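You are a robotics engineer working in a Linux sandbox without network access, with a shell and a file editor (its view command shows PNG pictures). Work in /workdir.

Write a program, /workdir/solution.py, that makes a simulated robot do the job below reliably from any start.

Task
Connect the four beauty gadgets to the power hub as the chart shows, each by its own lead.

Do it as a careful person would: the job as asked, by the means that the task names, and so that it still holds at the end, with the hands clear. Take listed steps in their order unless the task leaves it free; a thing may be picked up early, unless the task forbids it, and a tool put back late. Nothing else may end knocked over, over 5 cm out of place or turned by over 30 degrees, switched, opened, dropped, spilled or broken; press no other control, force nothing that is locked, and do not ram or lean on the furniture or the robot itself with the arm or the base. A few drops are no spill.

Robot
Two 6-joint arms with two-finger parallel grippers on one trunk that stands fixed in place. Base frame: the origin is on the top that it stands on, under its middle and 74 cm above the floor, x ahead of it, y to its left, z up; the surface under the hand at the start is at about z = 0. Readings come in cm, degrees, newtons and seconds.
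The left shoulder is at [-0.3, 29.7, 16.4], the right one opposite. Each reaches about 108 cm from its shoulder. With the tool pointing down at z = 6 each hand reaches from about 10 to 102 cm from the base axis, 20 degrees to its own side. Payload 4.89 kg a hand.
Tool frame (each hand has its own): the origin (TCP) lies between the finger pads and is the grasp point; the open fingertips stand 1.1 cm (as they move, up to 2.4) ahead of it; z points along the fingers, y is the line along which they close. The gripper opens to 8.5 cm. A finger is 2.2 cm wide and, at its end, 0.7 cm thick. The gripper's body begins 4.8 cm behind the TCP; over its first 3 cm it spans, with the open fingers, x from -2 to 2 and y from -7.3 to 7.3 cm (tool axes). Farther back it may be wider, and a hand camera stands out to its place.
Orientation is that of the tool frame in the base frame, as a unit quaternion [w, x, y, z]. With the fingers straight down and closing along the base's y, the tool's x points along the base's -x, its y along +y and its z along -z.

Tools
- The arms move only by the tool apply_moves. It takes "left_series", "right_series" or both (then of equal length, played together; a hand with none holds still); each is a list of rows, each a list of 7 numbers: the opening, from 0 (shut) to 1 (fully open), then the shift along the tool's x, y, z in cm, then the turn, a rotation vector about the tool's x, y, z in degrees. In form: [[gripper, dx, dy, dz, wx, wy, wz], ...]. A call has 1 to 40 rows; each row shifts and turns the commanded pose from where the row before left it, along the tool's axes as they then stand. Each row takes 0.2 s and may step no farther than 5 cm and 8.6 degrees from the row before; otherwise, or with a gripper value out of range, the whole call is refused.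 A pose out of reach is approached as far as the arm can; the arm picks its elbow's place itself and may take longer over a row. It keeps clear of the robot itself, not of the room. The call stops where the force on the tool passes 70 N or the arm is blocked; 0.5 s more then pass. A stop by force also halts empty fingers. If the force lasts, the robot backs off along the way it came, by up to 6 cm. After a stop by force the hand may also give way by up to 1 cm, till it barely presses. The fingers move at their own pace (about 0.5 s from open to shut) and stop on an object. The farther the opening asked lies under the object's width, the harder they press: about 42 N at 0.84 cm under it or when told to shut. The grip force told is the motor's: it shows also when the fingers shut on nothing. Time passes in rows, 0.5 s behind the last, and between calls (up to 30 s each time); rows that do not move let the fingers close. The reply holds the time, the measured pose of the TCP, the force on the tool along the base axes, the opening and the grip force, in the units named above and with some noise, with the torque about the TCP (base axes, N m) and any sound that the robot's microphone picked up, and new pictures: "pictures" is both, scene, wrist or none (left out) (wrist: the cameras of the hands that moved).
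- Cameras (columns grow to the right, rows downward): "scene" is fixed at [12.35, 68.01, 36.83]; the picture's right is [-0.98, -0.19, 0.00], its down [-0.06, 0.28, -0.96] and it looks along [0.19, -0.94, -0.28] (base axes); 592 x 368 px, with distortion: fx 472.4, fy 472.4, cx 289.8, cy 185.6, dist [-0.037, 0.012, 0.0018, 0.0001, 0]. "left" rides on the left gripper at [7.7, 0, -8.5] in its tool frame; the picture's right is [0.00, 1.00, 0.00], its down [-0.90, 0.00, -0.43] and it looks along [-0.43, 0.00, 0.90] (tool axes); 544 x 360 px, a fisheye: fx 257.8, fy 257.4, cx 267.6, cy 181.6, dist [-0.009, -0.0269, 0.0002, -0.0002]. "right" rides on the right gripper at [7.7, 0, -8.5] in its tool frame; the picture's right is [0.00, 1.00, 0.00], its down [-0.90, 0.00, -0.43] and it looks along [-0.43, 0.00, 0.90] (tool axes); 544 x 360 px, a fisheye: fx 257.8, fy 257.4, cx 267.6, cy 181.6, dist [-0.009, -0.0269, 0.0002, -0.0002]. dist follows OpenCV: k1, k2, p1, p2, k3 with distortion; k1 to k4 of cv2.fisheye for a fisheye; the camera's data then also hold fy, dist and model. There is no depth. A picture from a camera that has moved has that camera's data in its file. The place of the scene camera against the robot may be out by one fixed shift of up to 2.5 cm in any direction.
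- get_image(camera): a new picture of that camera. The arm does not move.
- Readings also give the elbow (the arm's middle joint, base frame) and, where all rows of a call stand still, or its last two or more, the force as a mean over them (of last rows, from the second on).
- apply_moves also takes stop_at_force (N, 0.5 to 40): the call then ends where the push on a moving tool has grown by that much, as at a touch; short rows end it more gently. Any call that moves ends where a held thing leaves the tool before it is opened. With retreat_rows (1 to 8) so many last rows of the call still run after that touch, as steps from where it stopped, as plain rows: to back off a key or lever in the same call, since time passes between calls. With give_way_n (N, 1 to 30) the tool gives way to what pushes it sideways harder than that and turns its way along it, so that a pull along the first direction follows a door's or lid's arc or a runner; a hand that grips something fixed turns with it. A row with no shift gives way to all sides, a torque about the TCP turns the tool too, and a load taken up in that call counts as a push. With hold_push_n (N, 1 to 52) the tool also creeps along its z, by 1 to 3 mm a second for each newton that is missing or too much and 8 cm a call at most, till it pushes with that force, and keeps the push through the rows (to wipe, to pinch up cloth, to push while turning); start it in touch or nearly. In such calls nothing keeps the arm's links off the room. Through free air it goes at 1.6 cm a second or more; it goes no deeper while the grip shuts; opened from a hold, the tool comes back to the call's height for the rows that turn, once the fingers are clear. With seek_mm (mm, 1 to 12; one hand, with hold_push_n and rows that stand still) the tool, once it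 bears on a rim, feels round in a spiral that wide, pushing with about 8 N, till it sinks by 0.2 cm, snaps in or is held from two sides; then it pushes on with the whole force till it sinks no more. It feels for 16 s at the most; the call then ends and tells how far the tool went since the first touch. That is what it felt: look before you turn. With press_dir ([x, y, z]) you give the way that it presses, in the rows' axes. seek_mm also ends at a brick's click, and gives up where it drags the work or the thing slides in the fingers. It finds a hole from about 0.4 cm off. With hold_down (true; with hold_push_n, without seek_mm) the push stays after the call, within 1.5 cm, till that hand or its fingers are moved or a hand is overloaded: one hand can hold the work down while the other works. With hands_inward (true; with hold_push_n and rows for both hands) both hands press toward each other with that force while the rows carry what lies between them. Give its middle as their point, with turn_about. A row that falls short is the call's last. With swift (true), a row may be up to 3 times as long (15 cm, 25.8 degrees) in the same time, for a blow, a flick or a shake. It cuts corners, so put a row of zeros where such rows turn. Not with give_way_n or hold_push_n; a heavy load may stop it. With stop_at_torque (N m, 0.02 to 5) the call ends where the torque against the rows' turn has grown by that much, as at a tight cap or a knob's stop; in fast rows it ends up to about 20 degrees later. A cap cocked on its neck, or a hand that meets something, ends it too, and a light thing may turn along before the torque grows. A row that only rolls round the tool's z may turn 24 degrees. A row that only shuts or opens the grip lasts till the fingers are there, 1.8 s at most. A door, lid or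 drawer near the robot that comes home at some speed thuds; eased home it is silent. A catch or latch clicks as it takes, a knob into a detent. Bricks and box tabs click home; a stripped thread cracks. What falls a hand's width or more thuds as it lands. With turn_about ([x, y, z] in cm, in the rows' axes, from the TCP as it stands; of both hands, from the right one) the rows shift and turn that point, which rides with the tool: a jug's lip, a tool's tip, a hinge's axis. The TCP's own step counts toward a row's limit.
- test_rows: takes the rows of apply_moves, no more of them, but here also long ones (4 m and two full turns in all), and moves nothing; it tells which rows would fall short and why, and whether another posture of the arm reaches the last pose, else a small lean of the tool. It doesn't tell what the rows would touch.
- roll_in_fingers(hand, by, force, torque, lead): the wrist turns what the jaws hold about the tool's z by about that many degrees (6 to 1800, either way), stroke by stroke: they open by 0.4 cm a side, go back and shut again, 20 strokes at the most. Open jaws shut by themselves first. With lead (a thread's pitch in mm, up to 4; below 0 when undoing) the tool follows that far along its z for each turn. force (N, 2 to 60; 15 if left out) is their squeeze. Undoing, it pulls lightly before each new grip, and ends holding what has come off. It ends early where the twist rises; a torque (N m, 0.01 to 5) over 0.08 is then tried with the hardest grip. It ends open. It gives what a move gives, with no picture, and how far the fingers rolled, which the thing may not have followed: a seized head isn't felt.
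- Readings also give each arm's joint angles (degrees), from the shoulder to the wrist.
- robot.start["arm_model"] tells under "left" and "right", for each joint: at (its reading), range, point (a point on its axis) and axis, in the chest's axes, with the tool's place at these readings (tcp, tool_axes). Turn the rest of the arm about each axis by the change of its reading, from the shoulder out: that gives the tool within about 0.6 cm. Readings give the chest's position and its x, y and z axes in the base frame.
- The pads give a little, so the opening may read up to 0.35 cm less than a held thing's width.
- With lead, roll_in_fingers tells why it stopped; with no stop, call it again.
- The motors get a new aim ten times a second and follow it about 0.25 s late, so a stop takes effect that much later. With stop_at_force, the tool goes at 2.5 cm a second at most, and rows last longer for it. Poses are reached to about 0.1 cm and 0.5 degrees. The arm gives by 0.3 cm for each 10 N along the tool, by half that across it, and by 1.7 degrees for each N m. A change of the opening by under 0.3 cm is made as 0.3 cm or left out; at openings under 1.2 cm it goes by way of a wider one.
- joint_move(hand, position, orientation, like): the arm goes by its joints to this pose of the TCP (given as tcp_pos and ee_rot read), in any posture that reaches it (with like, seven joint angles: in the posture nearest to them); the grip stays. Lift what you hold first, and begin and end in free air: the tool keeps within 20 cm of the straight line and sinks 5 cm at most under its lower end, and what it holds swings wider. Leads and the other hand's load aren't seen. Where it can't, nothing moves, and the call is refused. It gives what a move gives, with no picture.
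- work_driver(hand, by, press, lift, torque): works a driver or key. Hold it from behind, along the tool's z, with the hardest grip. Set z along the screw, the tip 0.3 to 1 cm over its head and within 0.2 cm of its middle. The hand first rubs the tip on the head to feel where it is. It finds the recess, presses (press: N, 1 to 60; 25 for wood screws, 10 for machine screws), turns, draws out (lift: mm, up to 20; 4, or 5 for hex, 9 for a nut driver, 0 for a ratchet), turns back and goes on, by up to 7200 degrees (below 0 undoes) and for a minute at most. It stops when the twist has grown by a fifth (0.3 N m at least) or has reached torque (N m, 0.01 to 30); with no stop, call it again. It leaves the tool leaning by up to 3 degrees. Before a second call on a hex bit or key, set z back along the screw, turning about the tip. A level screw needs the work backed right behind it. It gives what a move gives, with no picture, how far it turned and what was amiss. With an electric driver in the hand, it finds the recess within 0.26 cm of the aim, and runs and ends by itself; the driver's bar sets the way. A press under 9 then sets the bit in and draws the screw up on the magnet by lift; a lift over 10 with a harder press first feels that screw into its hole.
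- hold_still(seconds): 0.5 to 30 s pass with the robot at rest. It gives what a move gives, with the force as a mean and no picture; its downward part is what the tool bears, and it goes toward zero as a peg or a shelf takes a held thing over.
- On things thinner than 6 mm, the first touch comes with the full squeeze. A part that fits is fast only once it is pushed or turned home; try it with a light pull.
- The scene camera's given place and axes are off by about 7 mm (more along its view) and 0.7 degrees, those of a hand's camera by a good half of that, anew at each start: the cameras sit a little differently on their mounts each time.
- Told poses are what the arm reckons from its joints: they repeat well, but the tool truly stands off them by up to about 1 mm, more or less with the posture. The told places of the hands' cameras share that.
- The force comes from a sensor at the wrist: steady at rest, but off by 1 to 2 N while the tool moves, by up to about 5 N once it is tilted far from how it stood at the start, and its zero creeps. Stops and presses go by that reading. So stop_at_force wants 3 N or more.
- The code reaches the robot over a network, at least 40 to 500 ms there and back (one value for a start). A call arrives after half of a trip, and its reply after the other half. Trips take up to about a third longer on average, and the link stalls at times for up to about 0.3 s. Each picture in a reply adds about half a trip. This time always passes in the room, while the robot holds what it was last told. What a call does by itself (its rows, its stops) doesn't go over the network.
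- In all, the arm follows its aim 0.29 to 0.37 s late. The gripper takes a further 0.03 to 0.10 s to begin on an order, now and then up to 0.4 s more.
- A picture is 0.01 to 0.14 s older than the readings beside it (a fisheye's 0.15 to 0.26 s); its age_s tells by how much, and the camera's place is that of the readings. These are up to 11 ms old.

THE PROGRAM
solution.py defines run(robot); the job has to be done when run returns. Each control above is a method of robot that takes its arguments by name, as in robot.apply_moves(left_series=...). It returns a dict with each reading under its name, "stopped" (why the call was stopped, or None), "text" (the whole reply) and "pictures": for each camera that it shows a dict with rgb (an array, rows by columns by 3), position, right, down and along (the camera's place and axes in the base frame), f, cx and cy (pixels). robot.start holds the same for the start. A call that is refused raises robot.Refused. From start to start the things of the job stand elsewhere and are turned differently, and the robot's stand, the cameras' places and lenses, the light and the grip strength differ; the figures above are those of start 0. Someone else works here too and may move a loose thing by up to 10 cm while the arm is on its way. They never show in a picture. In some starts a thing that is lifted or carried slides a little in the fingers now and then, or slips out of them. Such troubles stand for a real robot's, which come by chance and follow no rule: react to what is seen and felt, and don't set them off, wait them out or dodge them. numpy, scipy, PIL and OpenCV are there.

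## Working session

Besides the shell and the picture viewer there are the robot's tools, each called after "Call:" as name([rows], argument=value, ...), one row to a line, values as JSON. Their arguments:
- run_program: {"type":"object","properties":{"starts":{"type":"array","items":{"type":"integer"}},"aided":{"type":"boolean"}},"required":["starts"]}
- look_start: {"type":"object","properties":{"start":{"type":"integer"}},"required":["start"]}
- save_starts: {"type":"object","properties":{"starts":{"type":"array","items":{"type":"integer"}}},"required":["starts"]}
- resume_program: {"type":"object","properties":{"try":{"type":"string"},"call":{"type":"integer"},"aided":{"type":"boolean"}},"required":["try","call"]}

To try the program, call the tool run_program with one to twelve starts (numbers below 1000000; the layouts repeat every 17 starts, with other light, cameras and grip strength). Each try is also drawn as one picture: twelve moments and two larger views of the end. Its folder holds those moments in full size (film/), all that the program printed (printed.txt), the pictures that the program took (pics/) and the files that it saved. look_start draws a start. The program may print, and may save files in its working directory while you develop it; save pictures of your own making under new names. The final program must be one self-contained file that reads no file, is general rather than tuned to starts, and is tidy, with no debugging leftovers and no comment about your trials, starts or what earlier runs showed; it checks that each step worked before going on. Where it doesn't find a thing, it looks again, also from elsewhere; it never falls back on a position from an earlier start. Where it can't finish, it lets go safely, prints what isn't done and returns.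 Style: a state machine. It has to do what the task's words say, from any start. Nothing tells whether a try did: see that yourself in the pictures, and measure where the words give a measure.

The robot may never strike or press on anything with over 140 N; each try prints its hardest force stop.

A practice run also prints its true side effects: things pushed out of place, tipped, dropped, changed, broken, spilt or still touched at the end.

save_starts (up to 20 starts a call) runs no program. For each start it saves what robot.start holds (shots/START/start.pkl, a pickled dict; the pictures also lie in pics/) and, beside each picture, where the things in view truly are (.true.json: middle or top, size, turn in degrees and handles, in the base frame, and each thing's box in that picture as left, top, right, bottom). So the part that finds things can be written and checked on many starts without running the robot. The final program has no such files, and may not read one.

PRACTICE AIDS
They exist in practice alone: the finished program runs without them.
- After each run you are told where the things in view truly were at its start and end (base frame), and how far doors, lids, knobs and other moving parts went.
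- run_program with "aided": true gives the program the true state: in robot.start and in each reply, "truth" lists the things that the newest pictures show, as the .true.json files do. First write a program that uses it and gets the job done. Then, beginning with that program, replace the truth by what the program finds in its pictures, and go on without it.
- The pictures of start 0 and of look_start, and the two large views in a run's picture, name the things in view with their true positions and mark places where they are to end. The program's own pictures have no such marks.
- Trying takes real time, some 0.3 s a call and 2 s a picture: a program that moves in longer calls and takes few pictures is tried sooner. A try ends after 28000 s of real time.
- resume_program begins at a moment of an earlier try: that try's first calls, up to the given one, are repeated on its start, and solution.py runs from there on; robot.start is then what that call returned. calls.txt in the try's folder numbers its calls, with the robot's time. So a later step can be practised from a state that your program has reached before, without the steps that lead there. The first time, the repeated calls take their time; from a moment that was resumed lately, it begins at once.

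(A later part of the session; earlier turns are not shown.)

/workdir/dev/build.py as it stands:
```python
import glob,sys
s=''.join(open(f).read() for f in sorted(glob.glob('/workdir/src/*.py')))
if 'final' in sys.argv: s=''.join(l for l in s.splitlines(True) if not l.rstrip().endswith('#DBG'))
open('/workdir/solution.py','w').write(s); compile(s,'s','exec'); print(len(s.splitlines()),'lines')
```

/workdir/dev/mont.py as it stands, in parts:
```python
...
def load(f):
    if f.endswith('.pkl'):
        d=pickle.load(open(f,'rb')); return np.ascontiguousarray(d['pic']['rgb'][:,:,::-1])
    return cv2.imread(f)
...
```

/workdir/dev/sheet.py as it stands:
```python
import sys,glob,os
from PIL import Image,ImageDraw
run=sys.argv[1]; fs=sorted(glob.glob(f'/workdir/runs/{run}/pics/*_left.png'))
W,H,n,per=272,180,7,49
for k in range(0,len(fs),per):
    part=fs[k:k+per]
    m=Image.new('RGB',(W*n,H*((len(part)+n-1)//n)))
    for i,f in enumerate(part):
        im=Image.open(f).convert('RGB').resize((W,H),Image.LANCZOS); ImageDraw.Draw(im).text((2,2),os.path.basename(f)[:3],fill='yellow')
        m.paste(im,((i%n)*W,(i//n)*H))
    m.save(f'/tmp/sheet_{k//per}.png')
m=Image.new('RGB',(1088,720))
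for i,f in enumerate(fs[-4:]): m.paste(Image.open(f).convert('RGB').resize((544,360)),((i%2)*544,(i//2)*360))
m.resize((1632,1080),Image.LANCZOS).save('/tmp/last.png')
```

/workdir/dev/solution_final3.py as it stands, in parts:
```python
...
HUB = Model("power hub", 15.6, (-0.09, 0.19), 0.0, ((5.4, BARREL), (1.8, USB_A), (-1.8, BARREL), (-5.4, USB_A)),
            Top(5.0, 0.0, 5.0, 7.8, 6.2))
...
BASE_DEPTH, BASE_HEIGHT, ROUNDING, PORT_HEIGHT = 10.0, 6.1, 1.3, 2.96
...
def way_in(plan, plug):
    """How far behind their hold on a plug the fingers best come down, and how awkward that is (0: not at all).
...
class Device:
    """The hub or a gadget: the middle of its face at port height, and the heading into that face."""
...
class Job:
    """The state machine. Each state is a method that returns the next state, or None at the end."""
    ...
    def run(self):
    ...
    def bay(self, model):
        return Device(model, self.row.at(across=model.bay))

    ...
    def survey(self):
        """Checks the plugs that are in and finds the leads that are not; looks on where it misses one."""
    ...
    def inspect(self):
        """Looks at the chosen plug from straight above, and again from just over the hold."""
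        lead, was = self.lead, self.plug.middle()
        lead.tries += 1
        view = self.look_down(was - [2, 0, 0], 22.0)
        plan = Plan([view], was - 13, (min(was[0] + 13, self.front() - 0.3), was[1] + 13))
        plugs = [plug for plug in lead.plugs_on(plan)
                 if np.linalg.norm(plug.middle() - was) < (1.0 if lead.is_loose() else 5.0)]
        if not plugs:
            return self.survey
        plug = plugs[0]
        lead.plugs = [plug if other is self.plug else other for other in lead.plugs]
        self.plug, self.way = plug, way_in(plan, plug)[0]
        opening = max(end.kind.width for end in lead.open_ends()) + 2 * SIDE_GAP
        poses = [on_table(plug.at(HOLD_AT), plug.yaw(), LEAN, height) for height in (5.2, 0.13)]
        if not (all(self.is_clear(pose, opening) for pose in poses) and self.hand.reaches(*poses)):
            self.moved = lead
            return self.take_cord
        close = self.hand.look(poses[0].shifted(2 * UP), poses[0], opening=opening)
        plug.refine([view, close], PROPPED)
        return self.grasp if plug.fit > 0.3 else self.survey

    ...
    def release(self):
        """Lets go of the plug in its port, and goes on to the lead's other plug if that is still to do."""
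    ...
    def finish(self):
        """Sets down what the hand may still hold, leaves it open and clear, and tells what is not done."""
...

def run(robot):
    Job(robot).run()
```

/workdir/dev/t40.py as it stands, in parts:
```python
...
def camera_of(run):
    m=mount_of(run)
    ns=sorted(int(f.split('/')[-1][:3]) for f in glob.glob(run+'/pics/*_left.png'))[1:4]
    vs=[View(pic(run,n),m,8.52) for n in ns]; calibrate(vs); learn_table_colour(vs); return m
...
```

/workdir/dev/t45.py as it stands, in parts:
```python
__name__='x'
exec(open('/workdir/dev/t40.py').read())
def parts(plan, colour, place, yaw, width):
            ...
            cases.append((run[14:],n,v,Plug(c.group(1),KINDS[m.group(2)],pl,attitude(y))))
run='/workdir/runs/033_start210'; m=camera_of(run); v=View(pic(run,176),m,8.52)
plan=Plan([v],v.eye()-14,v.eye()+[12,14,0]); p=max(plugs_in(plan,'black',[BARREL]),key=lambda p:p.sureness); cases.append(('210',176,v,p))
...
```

View /tmp/sheet_0.png

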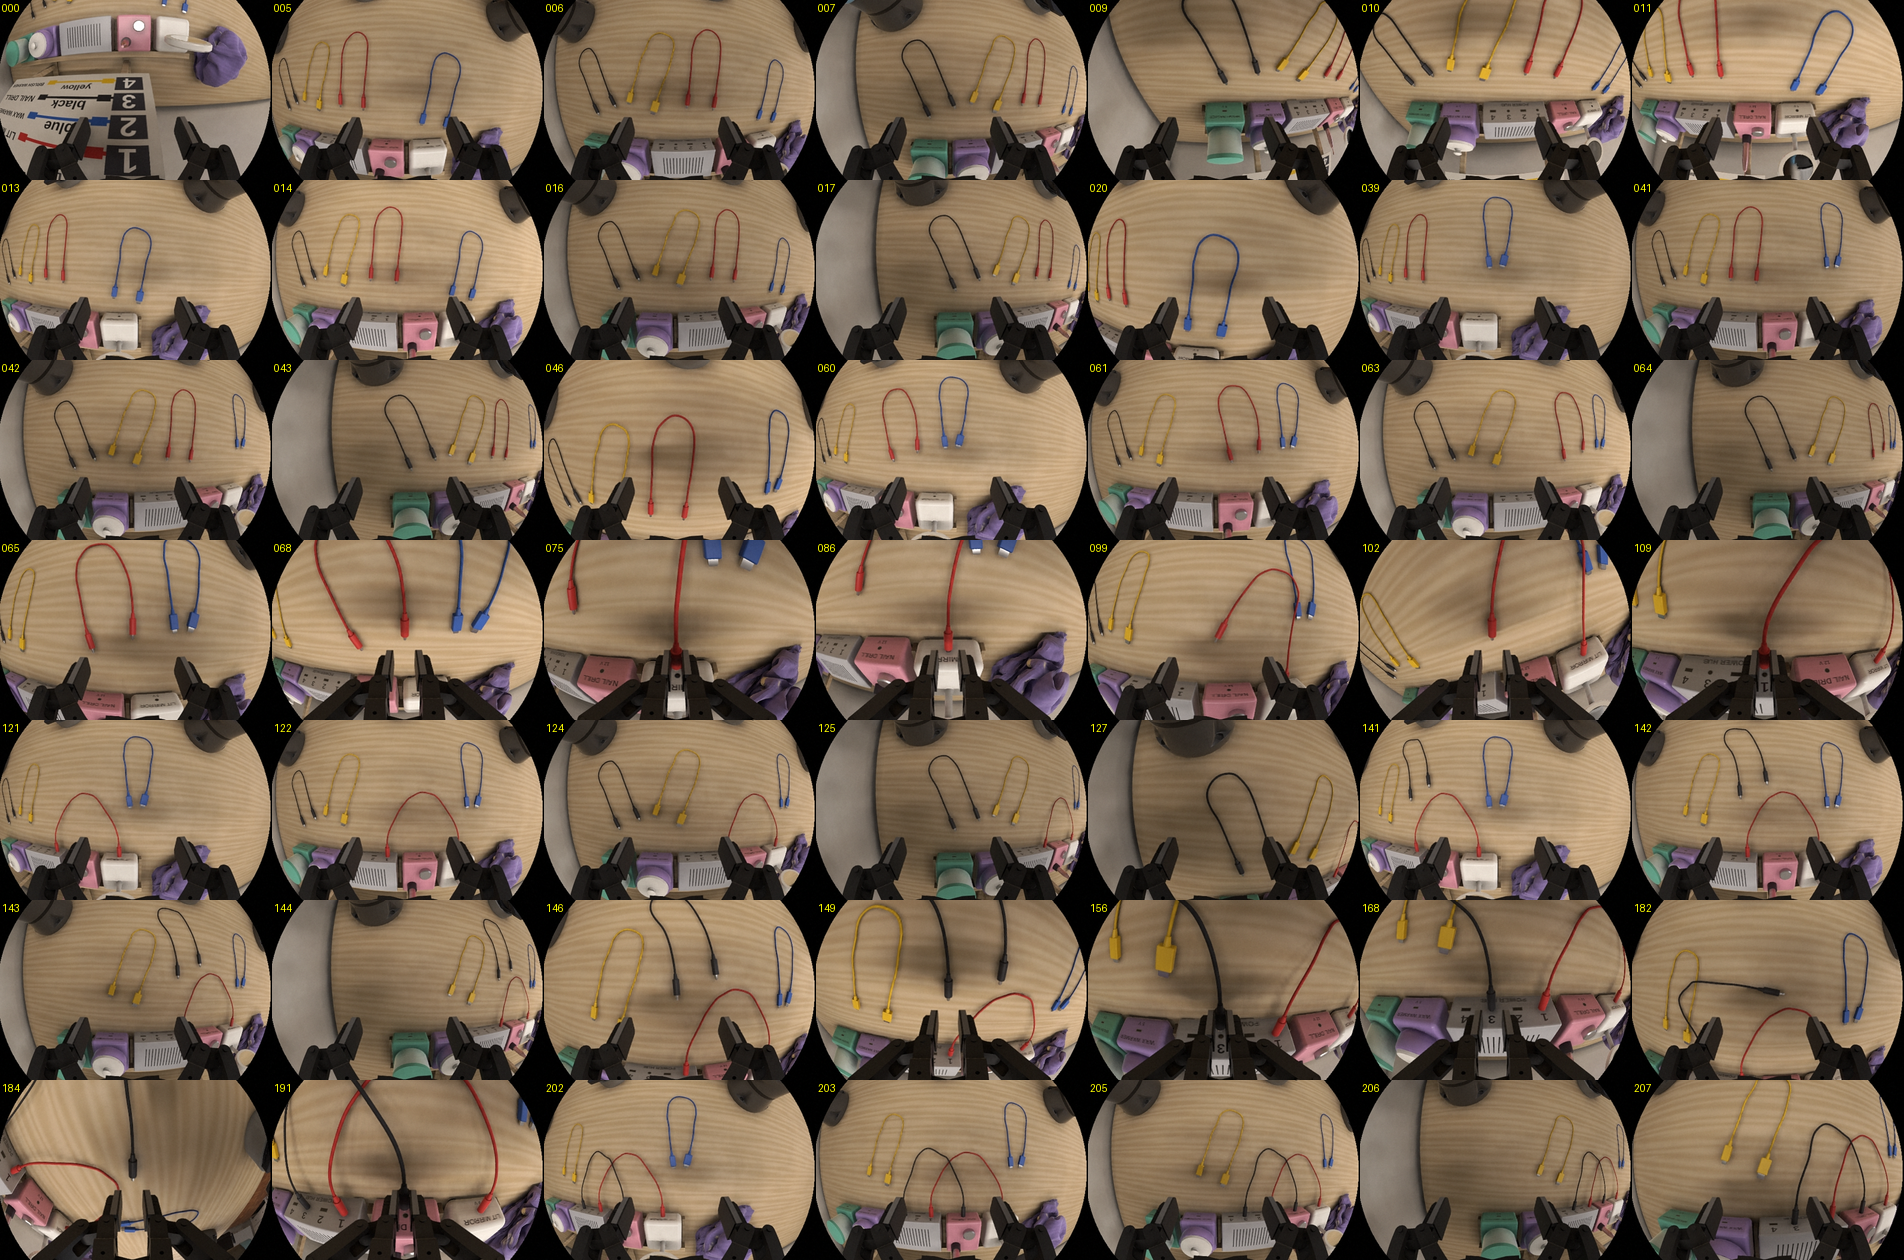

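```bash
cd /workdir; python3 - <<'E'
__name__='x'
exec(open('/workdir/dev/t40.py').read())
m=camera_of('/workdir/runs/033_start210')
st=pickle.load(open(f'/workdir/shots/{210%17}/start.pkl','rb'))
def plain(x):
    if isinstance(x,dict): return {k:plain(v) for k,v in x.items()}
    if isinstance(x,(list,tuple,np.ndarray)): return [plain(v) for v in x]
    return x.item() if hasattr(x,'item') else x
s=open('dev/solution_final3.py').read()
s=s[:s.index('def run(robot):')]
s=s.replace("        self.plug, self.way = plug, way_in(plan, plug)[0]\n","        self.plug, self.way = plug, way_in(plan, plug)[0]\n        print('way', lead.colour, self.way)\n")
s+=f'''def run(robot):
    robot.start.setdefault("arm_model", {plain(st["arm_model"])})
    pics = dict(robot.get_image(camera="left")["pictures"]); pics.update(robot.get_image(camera="right")["pictures"])
    robot.start["pictures"] = pics
    job = Job(robot)
    job.hand.camera.error = np.array({m.error.tolist()})
    job.hand.camera.table_colour = np.array({m.table_colour.tolist()}, np.float32)
    job.row = Device(HUB, np.array([42.55, -8.5, PORT_HEIGHT]))
    for model, device in job.devices.items():
        device.place = job.bay(model).place
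    for end in job.ends:
        if end.colour == "red" or end.colour == "black" and end.device is job.hub:
            end.taken = end.home = True
    state = job.survey
    while state is not None and not all(end.home for end in job.ends if end.colour == "black"):
        print(state.__name__); state = state()
    job.release(); job.survey(); job.finish()
'''
open('solution.py','w').write(s)
E
```

```text
(no output)
```

Call:
resume_program(try="033_start210", call=169)

```text
start 210: the program ran to its end; ended at 810 s after 185 calls; force stops 0; side effects: none; picture: runs/035_start210/film.png
truly, at the start (base frame, cm): red lead middle [21.2, -2.8, 0.2]; red plug middle [31.3, -7.3, 0.6], turned -96.0 degrees; red plug middle [32.0, -0.5, 0.6], turned -96.0 degrees; blue lead middle [26.7, 19.9, 0.2]; blue plug middle [37.7, 21.3, 0.5], turned -101.0 degrees; blue plug middle [36.3, 14.6, 0.5], turned -101.0 degrees; black lead middle [23.2, -34.4, 0.2]; black plug middle [34.2, -33.4, 0.6], turned -67.0 degrees; black plug middle [31.5, -27.2, 0.6], turned -67.0 degrees; yellow lead middle [21.9, -15.0, 0.2]; yellow plug middle [33.0, -15.4, 0.5], turned -110.0 degrees; yellow plug middle [30.5, -21.7, 0.5], turned -110.0 degrees; brush washer middle [47.5, -33.0, 7.1], turned -90.0 degrees; wax warmer middle [47.5, -22.4, 6.3], turned -90.0 degrees; nail drill middle [47.5, 5.2, 9.4], turned -90.0 degrees; lit mirror middle [47.5, 15.8, 10.5], turned -90.0 degrees
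truly, at the end (base frame, cm): red lead middle [34.1, 4.1, 3.0]; red plug middle [41.3, -3.1, 3.0], turned -90.0 degrees; red plug middle [41.0, 15.3, 3.0], turned -84.0 degrees; blue lead middle [31.3, -14.7, 1.7]; blue plug middle [41.2, -6.7, 3.0], turned -90.0 degrees; blue plug middle [41.1, -22.4, 3.0], turned -90.0 degrees; black lead middle [31.8, -1.8, 1.8]; black plug middle [41.3, -10.3, 3.0], turned -91.0 degrees; yellow lead middle [31.8, -23.4, 1.5]; yellow plug middle [41.2, -13.9, 3.0], turned -90.0 degrees; yellow plug middle [41.1, -33.0, 3.0], turned -90.0 degrees; lit mirror middle [47.4, 15.7, 10.5], turned -87.0 degrees; nail drill middle [47.6, 5.2, 9.4], turned -90.0 degrees; purple pyjama top middle [52.8, 34.8, 4.4], its own corners (two of the hem, then the upper outer ends) [[62.2, 35.6, 0.4], [51.8, 32.9, 0.2], [60.9, 47.6, 1.2], [59.7, 28.8, 0.1]], the middle of its top edge [41.8, 37.9, 0.4], 12% lying open; power hub middle [47.6, -8.5, 3.1], turned -90.0 degrees
survey
choose
inspect
way black 0.0
take_cord
survey
choose
inspect
way black 0.0
take_cord
survey
choose
inspect
way black 0.0
take_cord
survey
choose
inspect
survey
choose
inspect
survey
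choose
inspect
way black 0.0
take_cord
survey
choose
inspect
way black 0.0
take_cord
survey
choose
inspect
survey
choose
inspect
way black 0.0
take_cord
survey
choose
inspect
way black 0.0
take_cord
survey
choose
inspect
way yellow 0.0
grasp
carry
align
insert
release
inspect
way yellow 0.0
grasp
carry
align
insert
release
survey
choose
take_cord
lay_cord
survey
choose
inspect
way blue 0.0
grasp
carry
align
insert
release
inspect
way blue 0.0
grasp
carry
align
insert
release
survey
choose
Not done: the black lead in the nail drill
```

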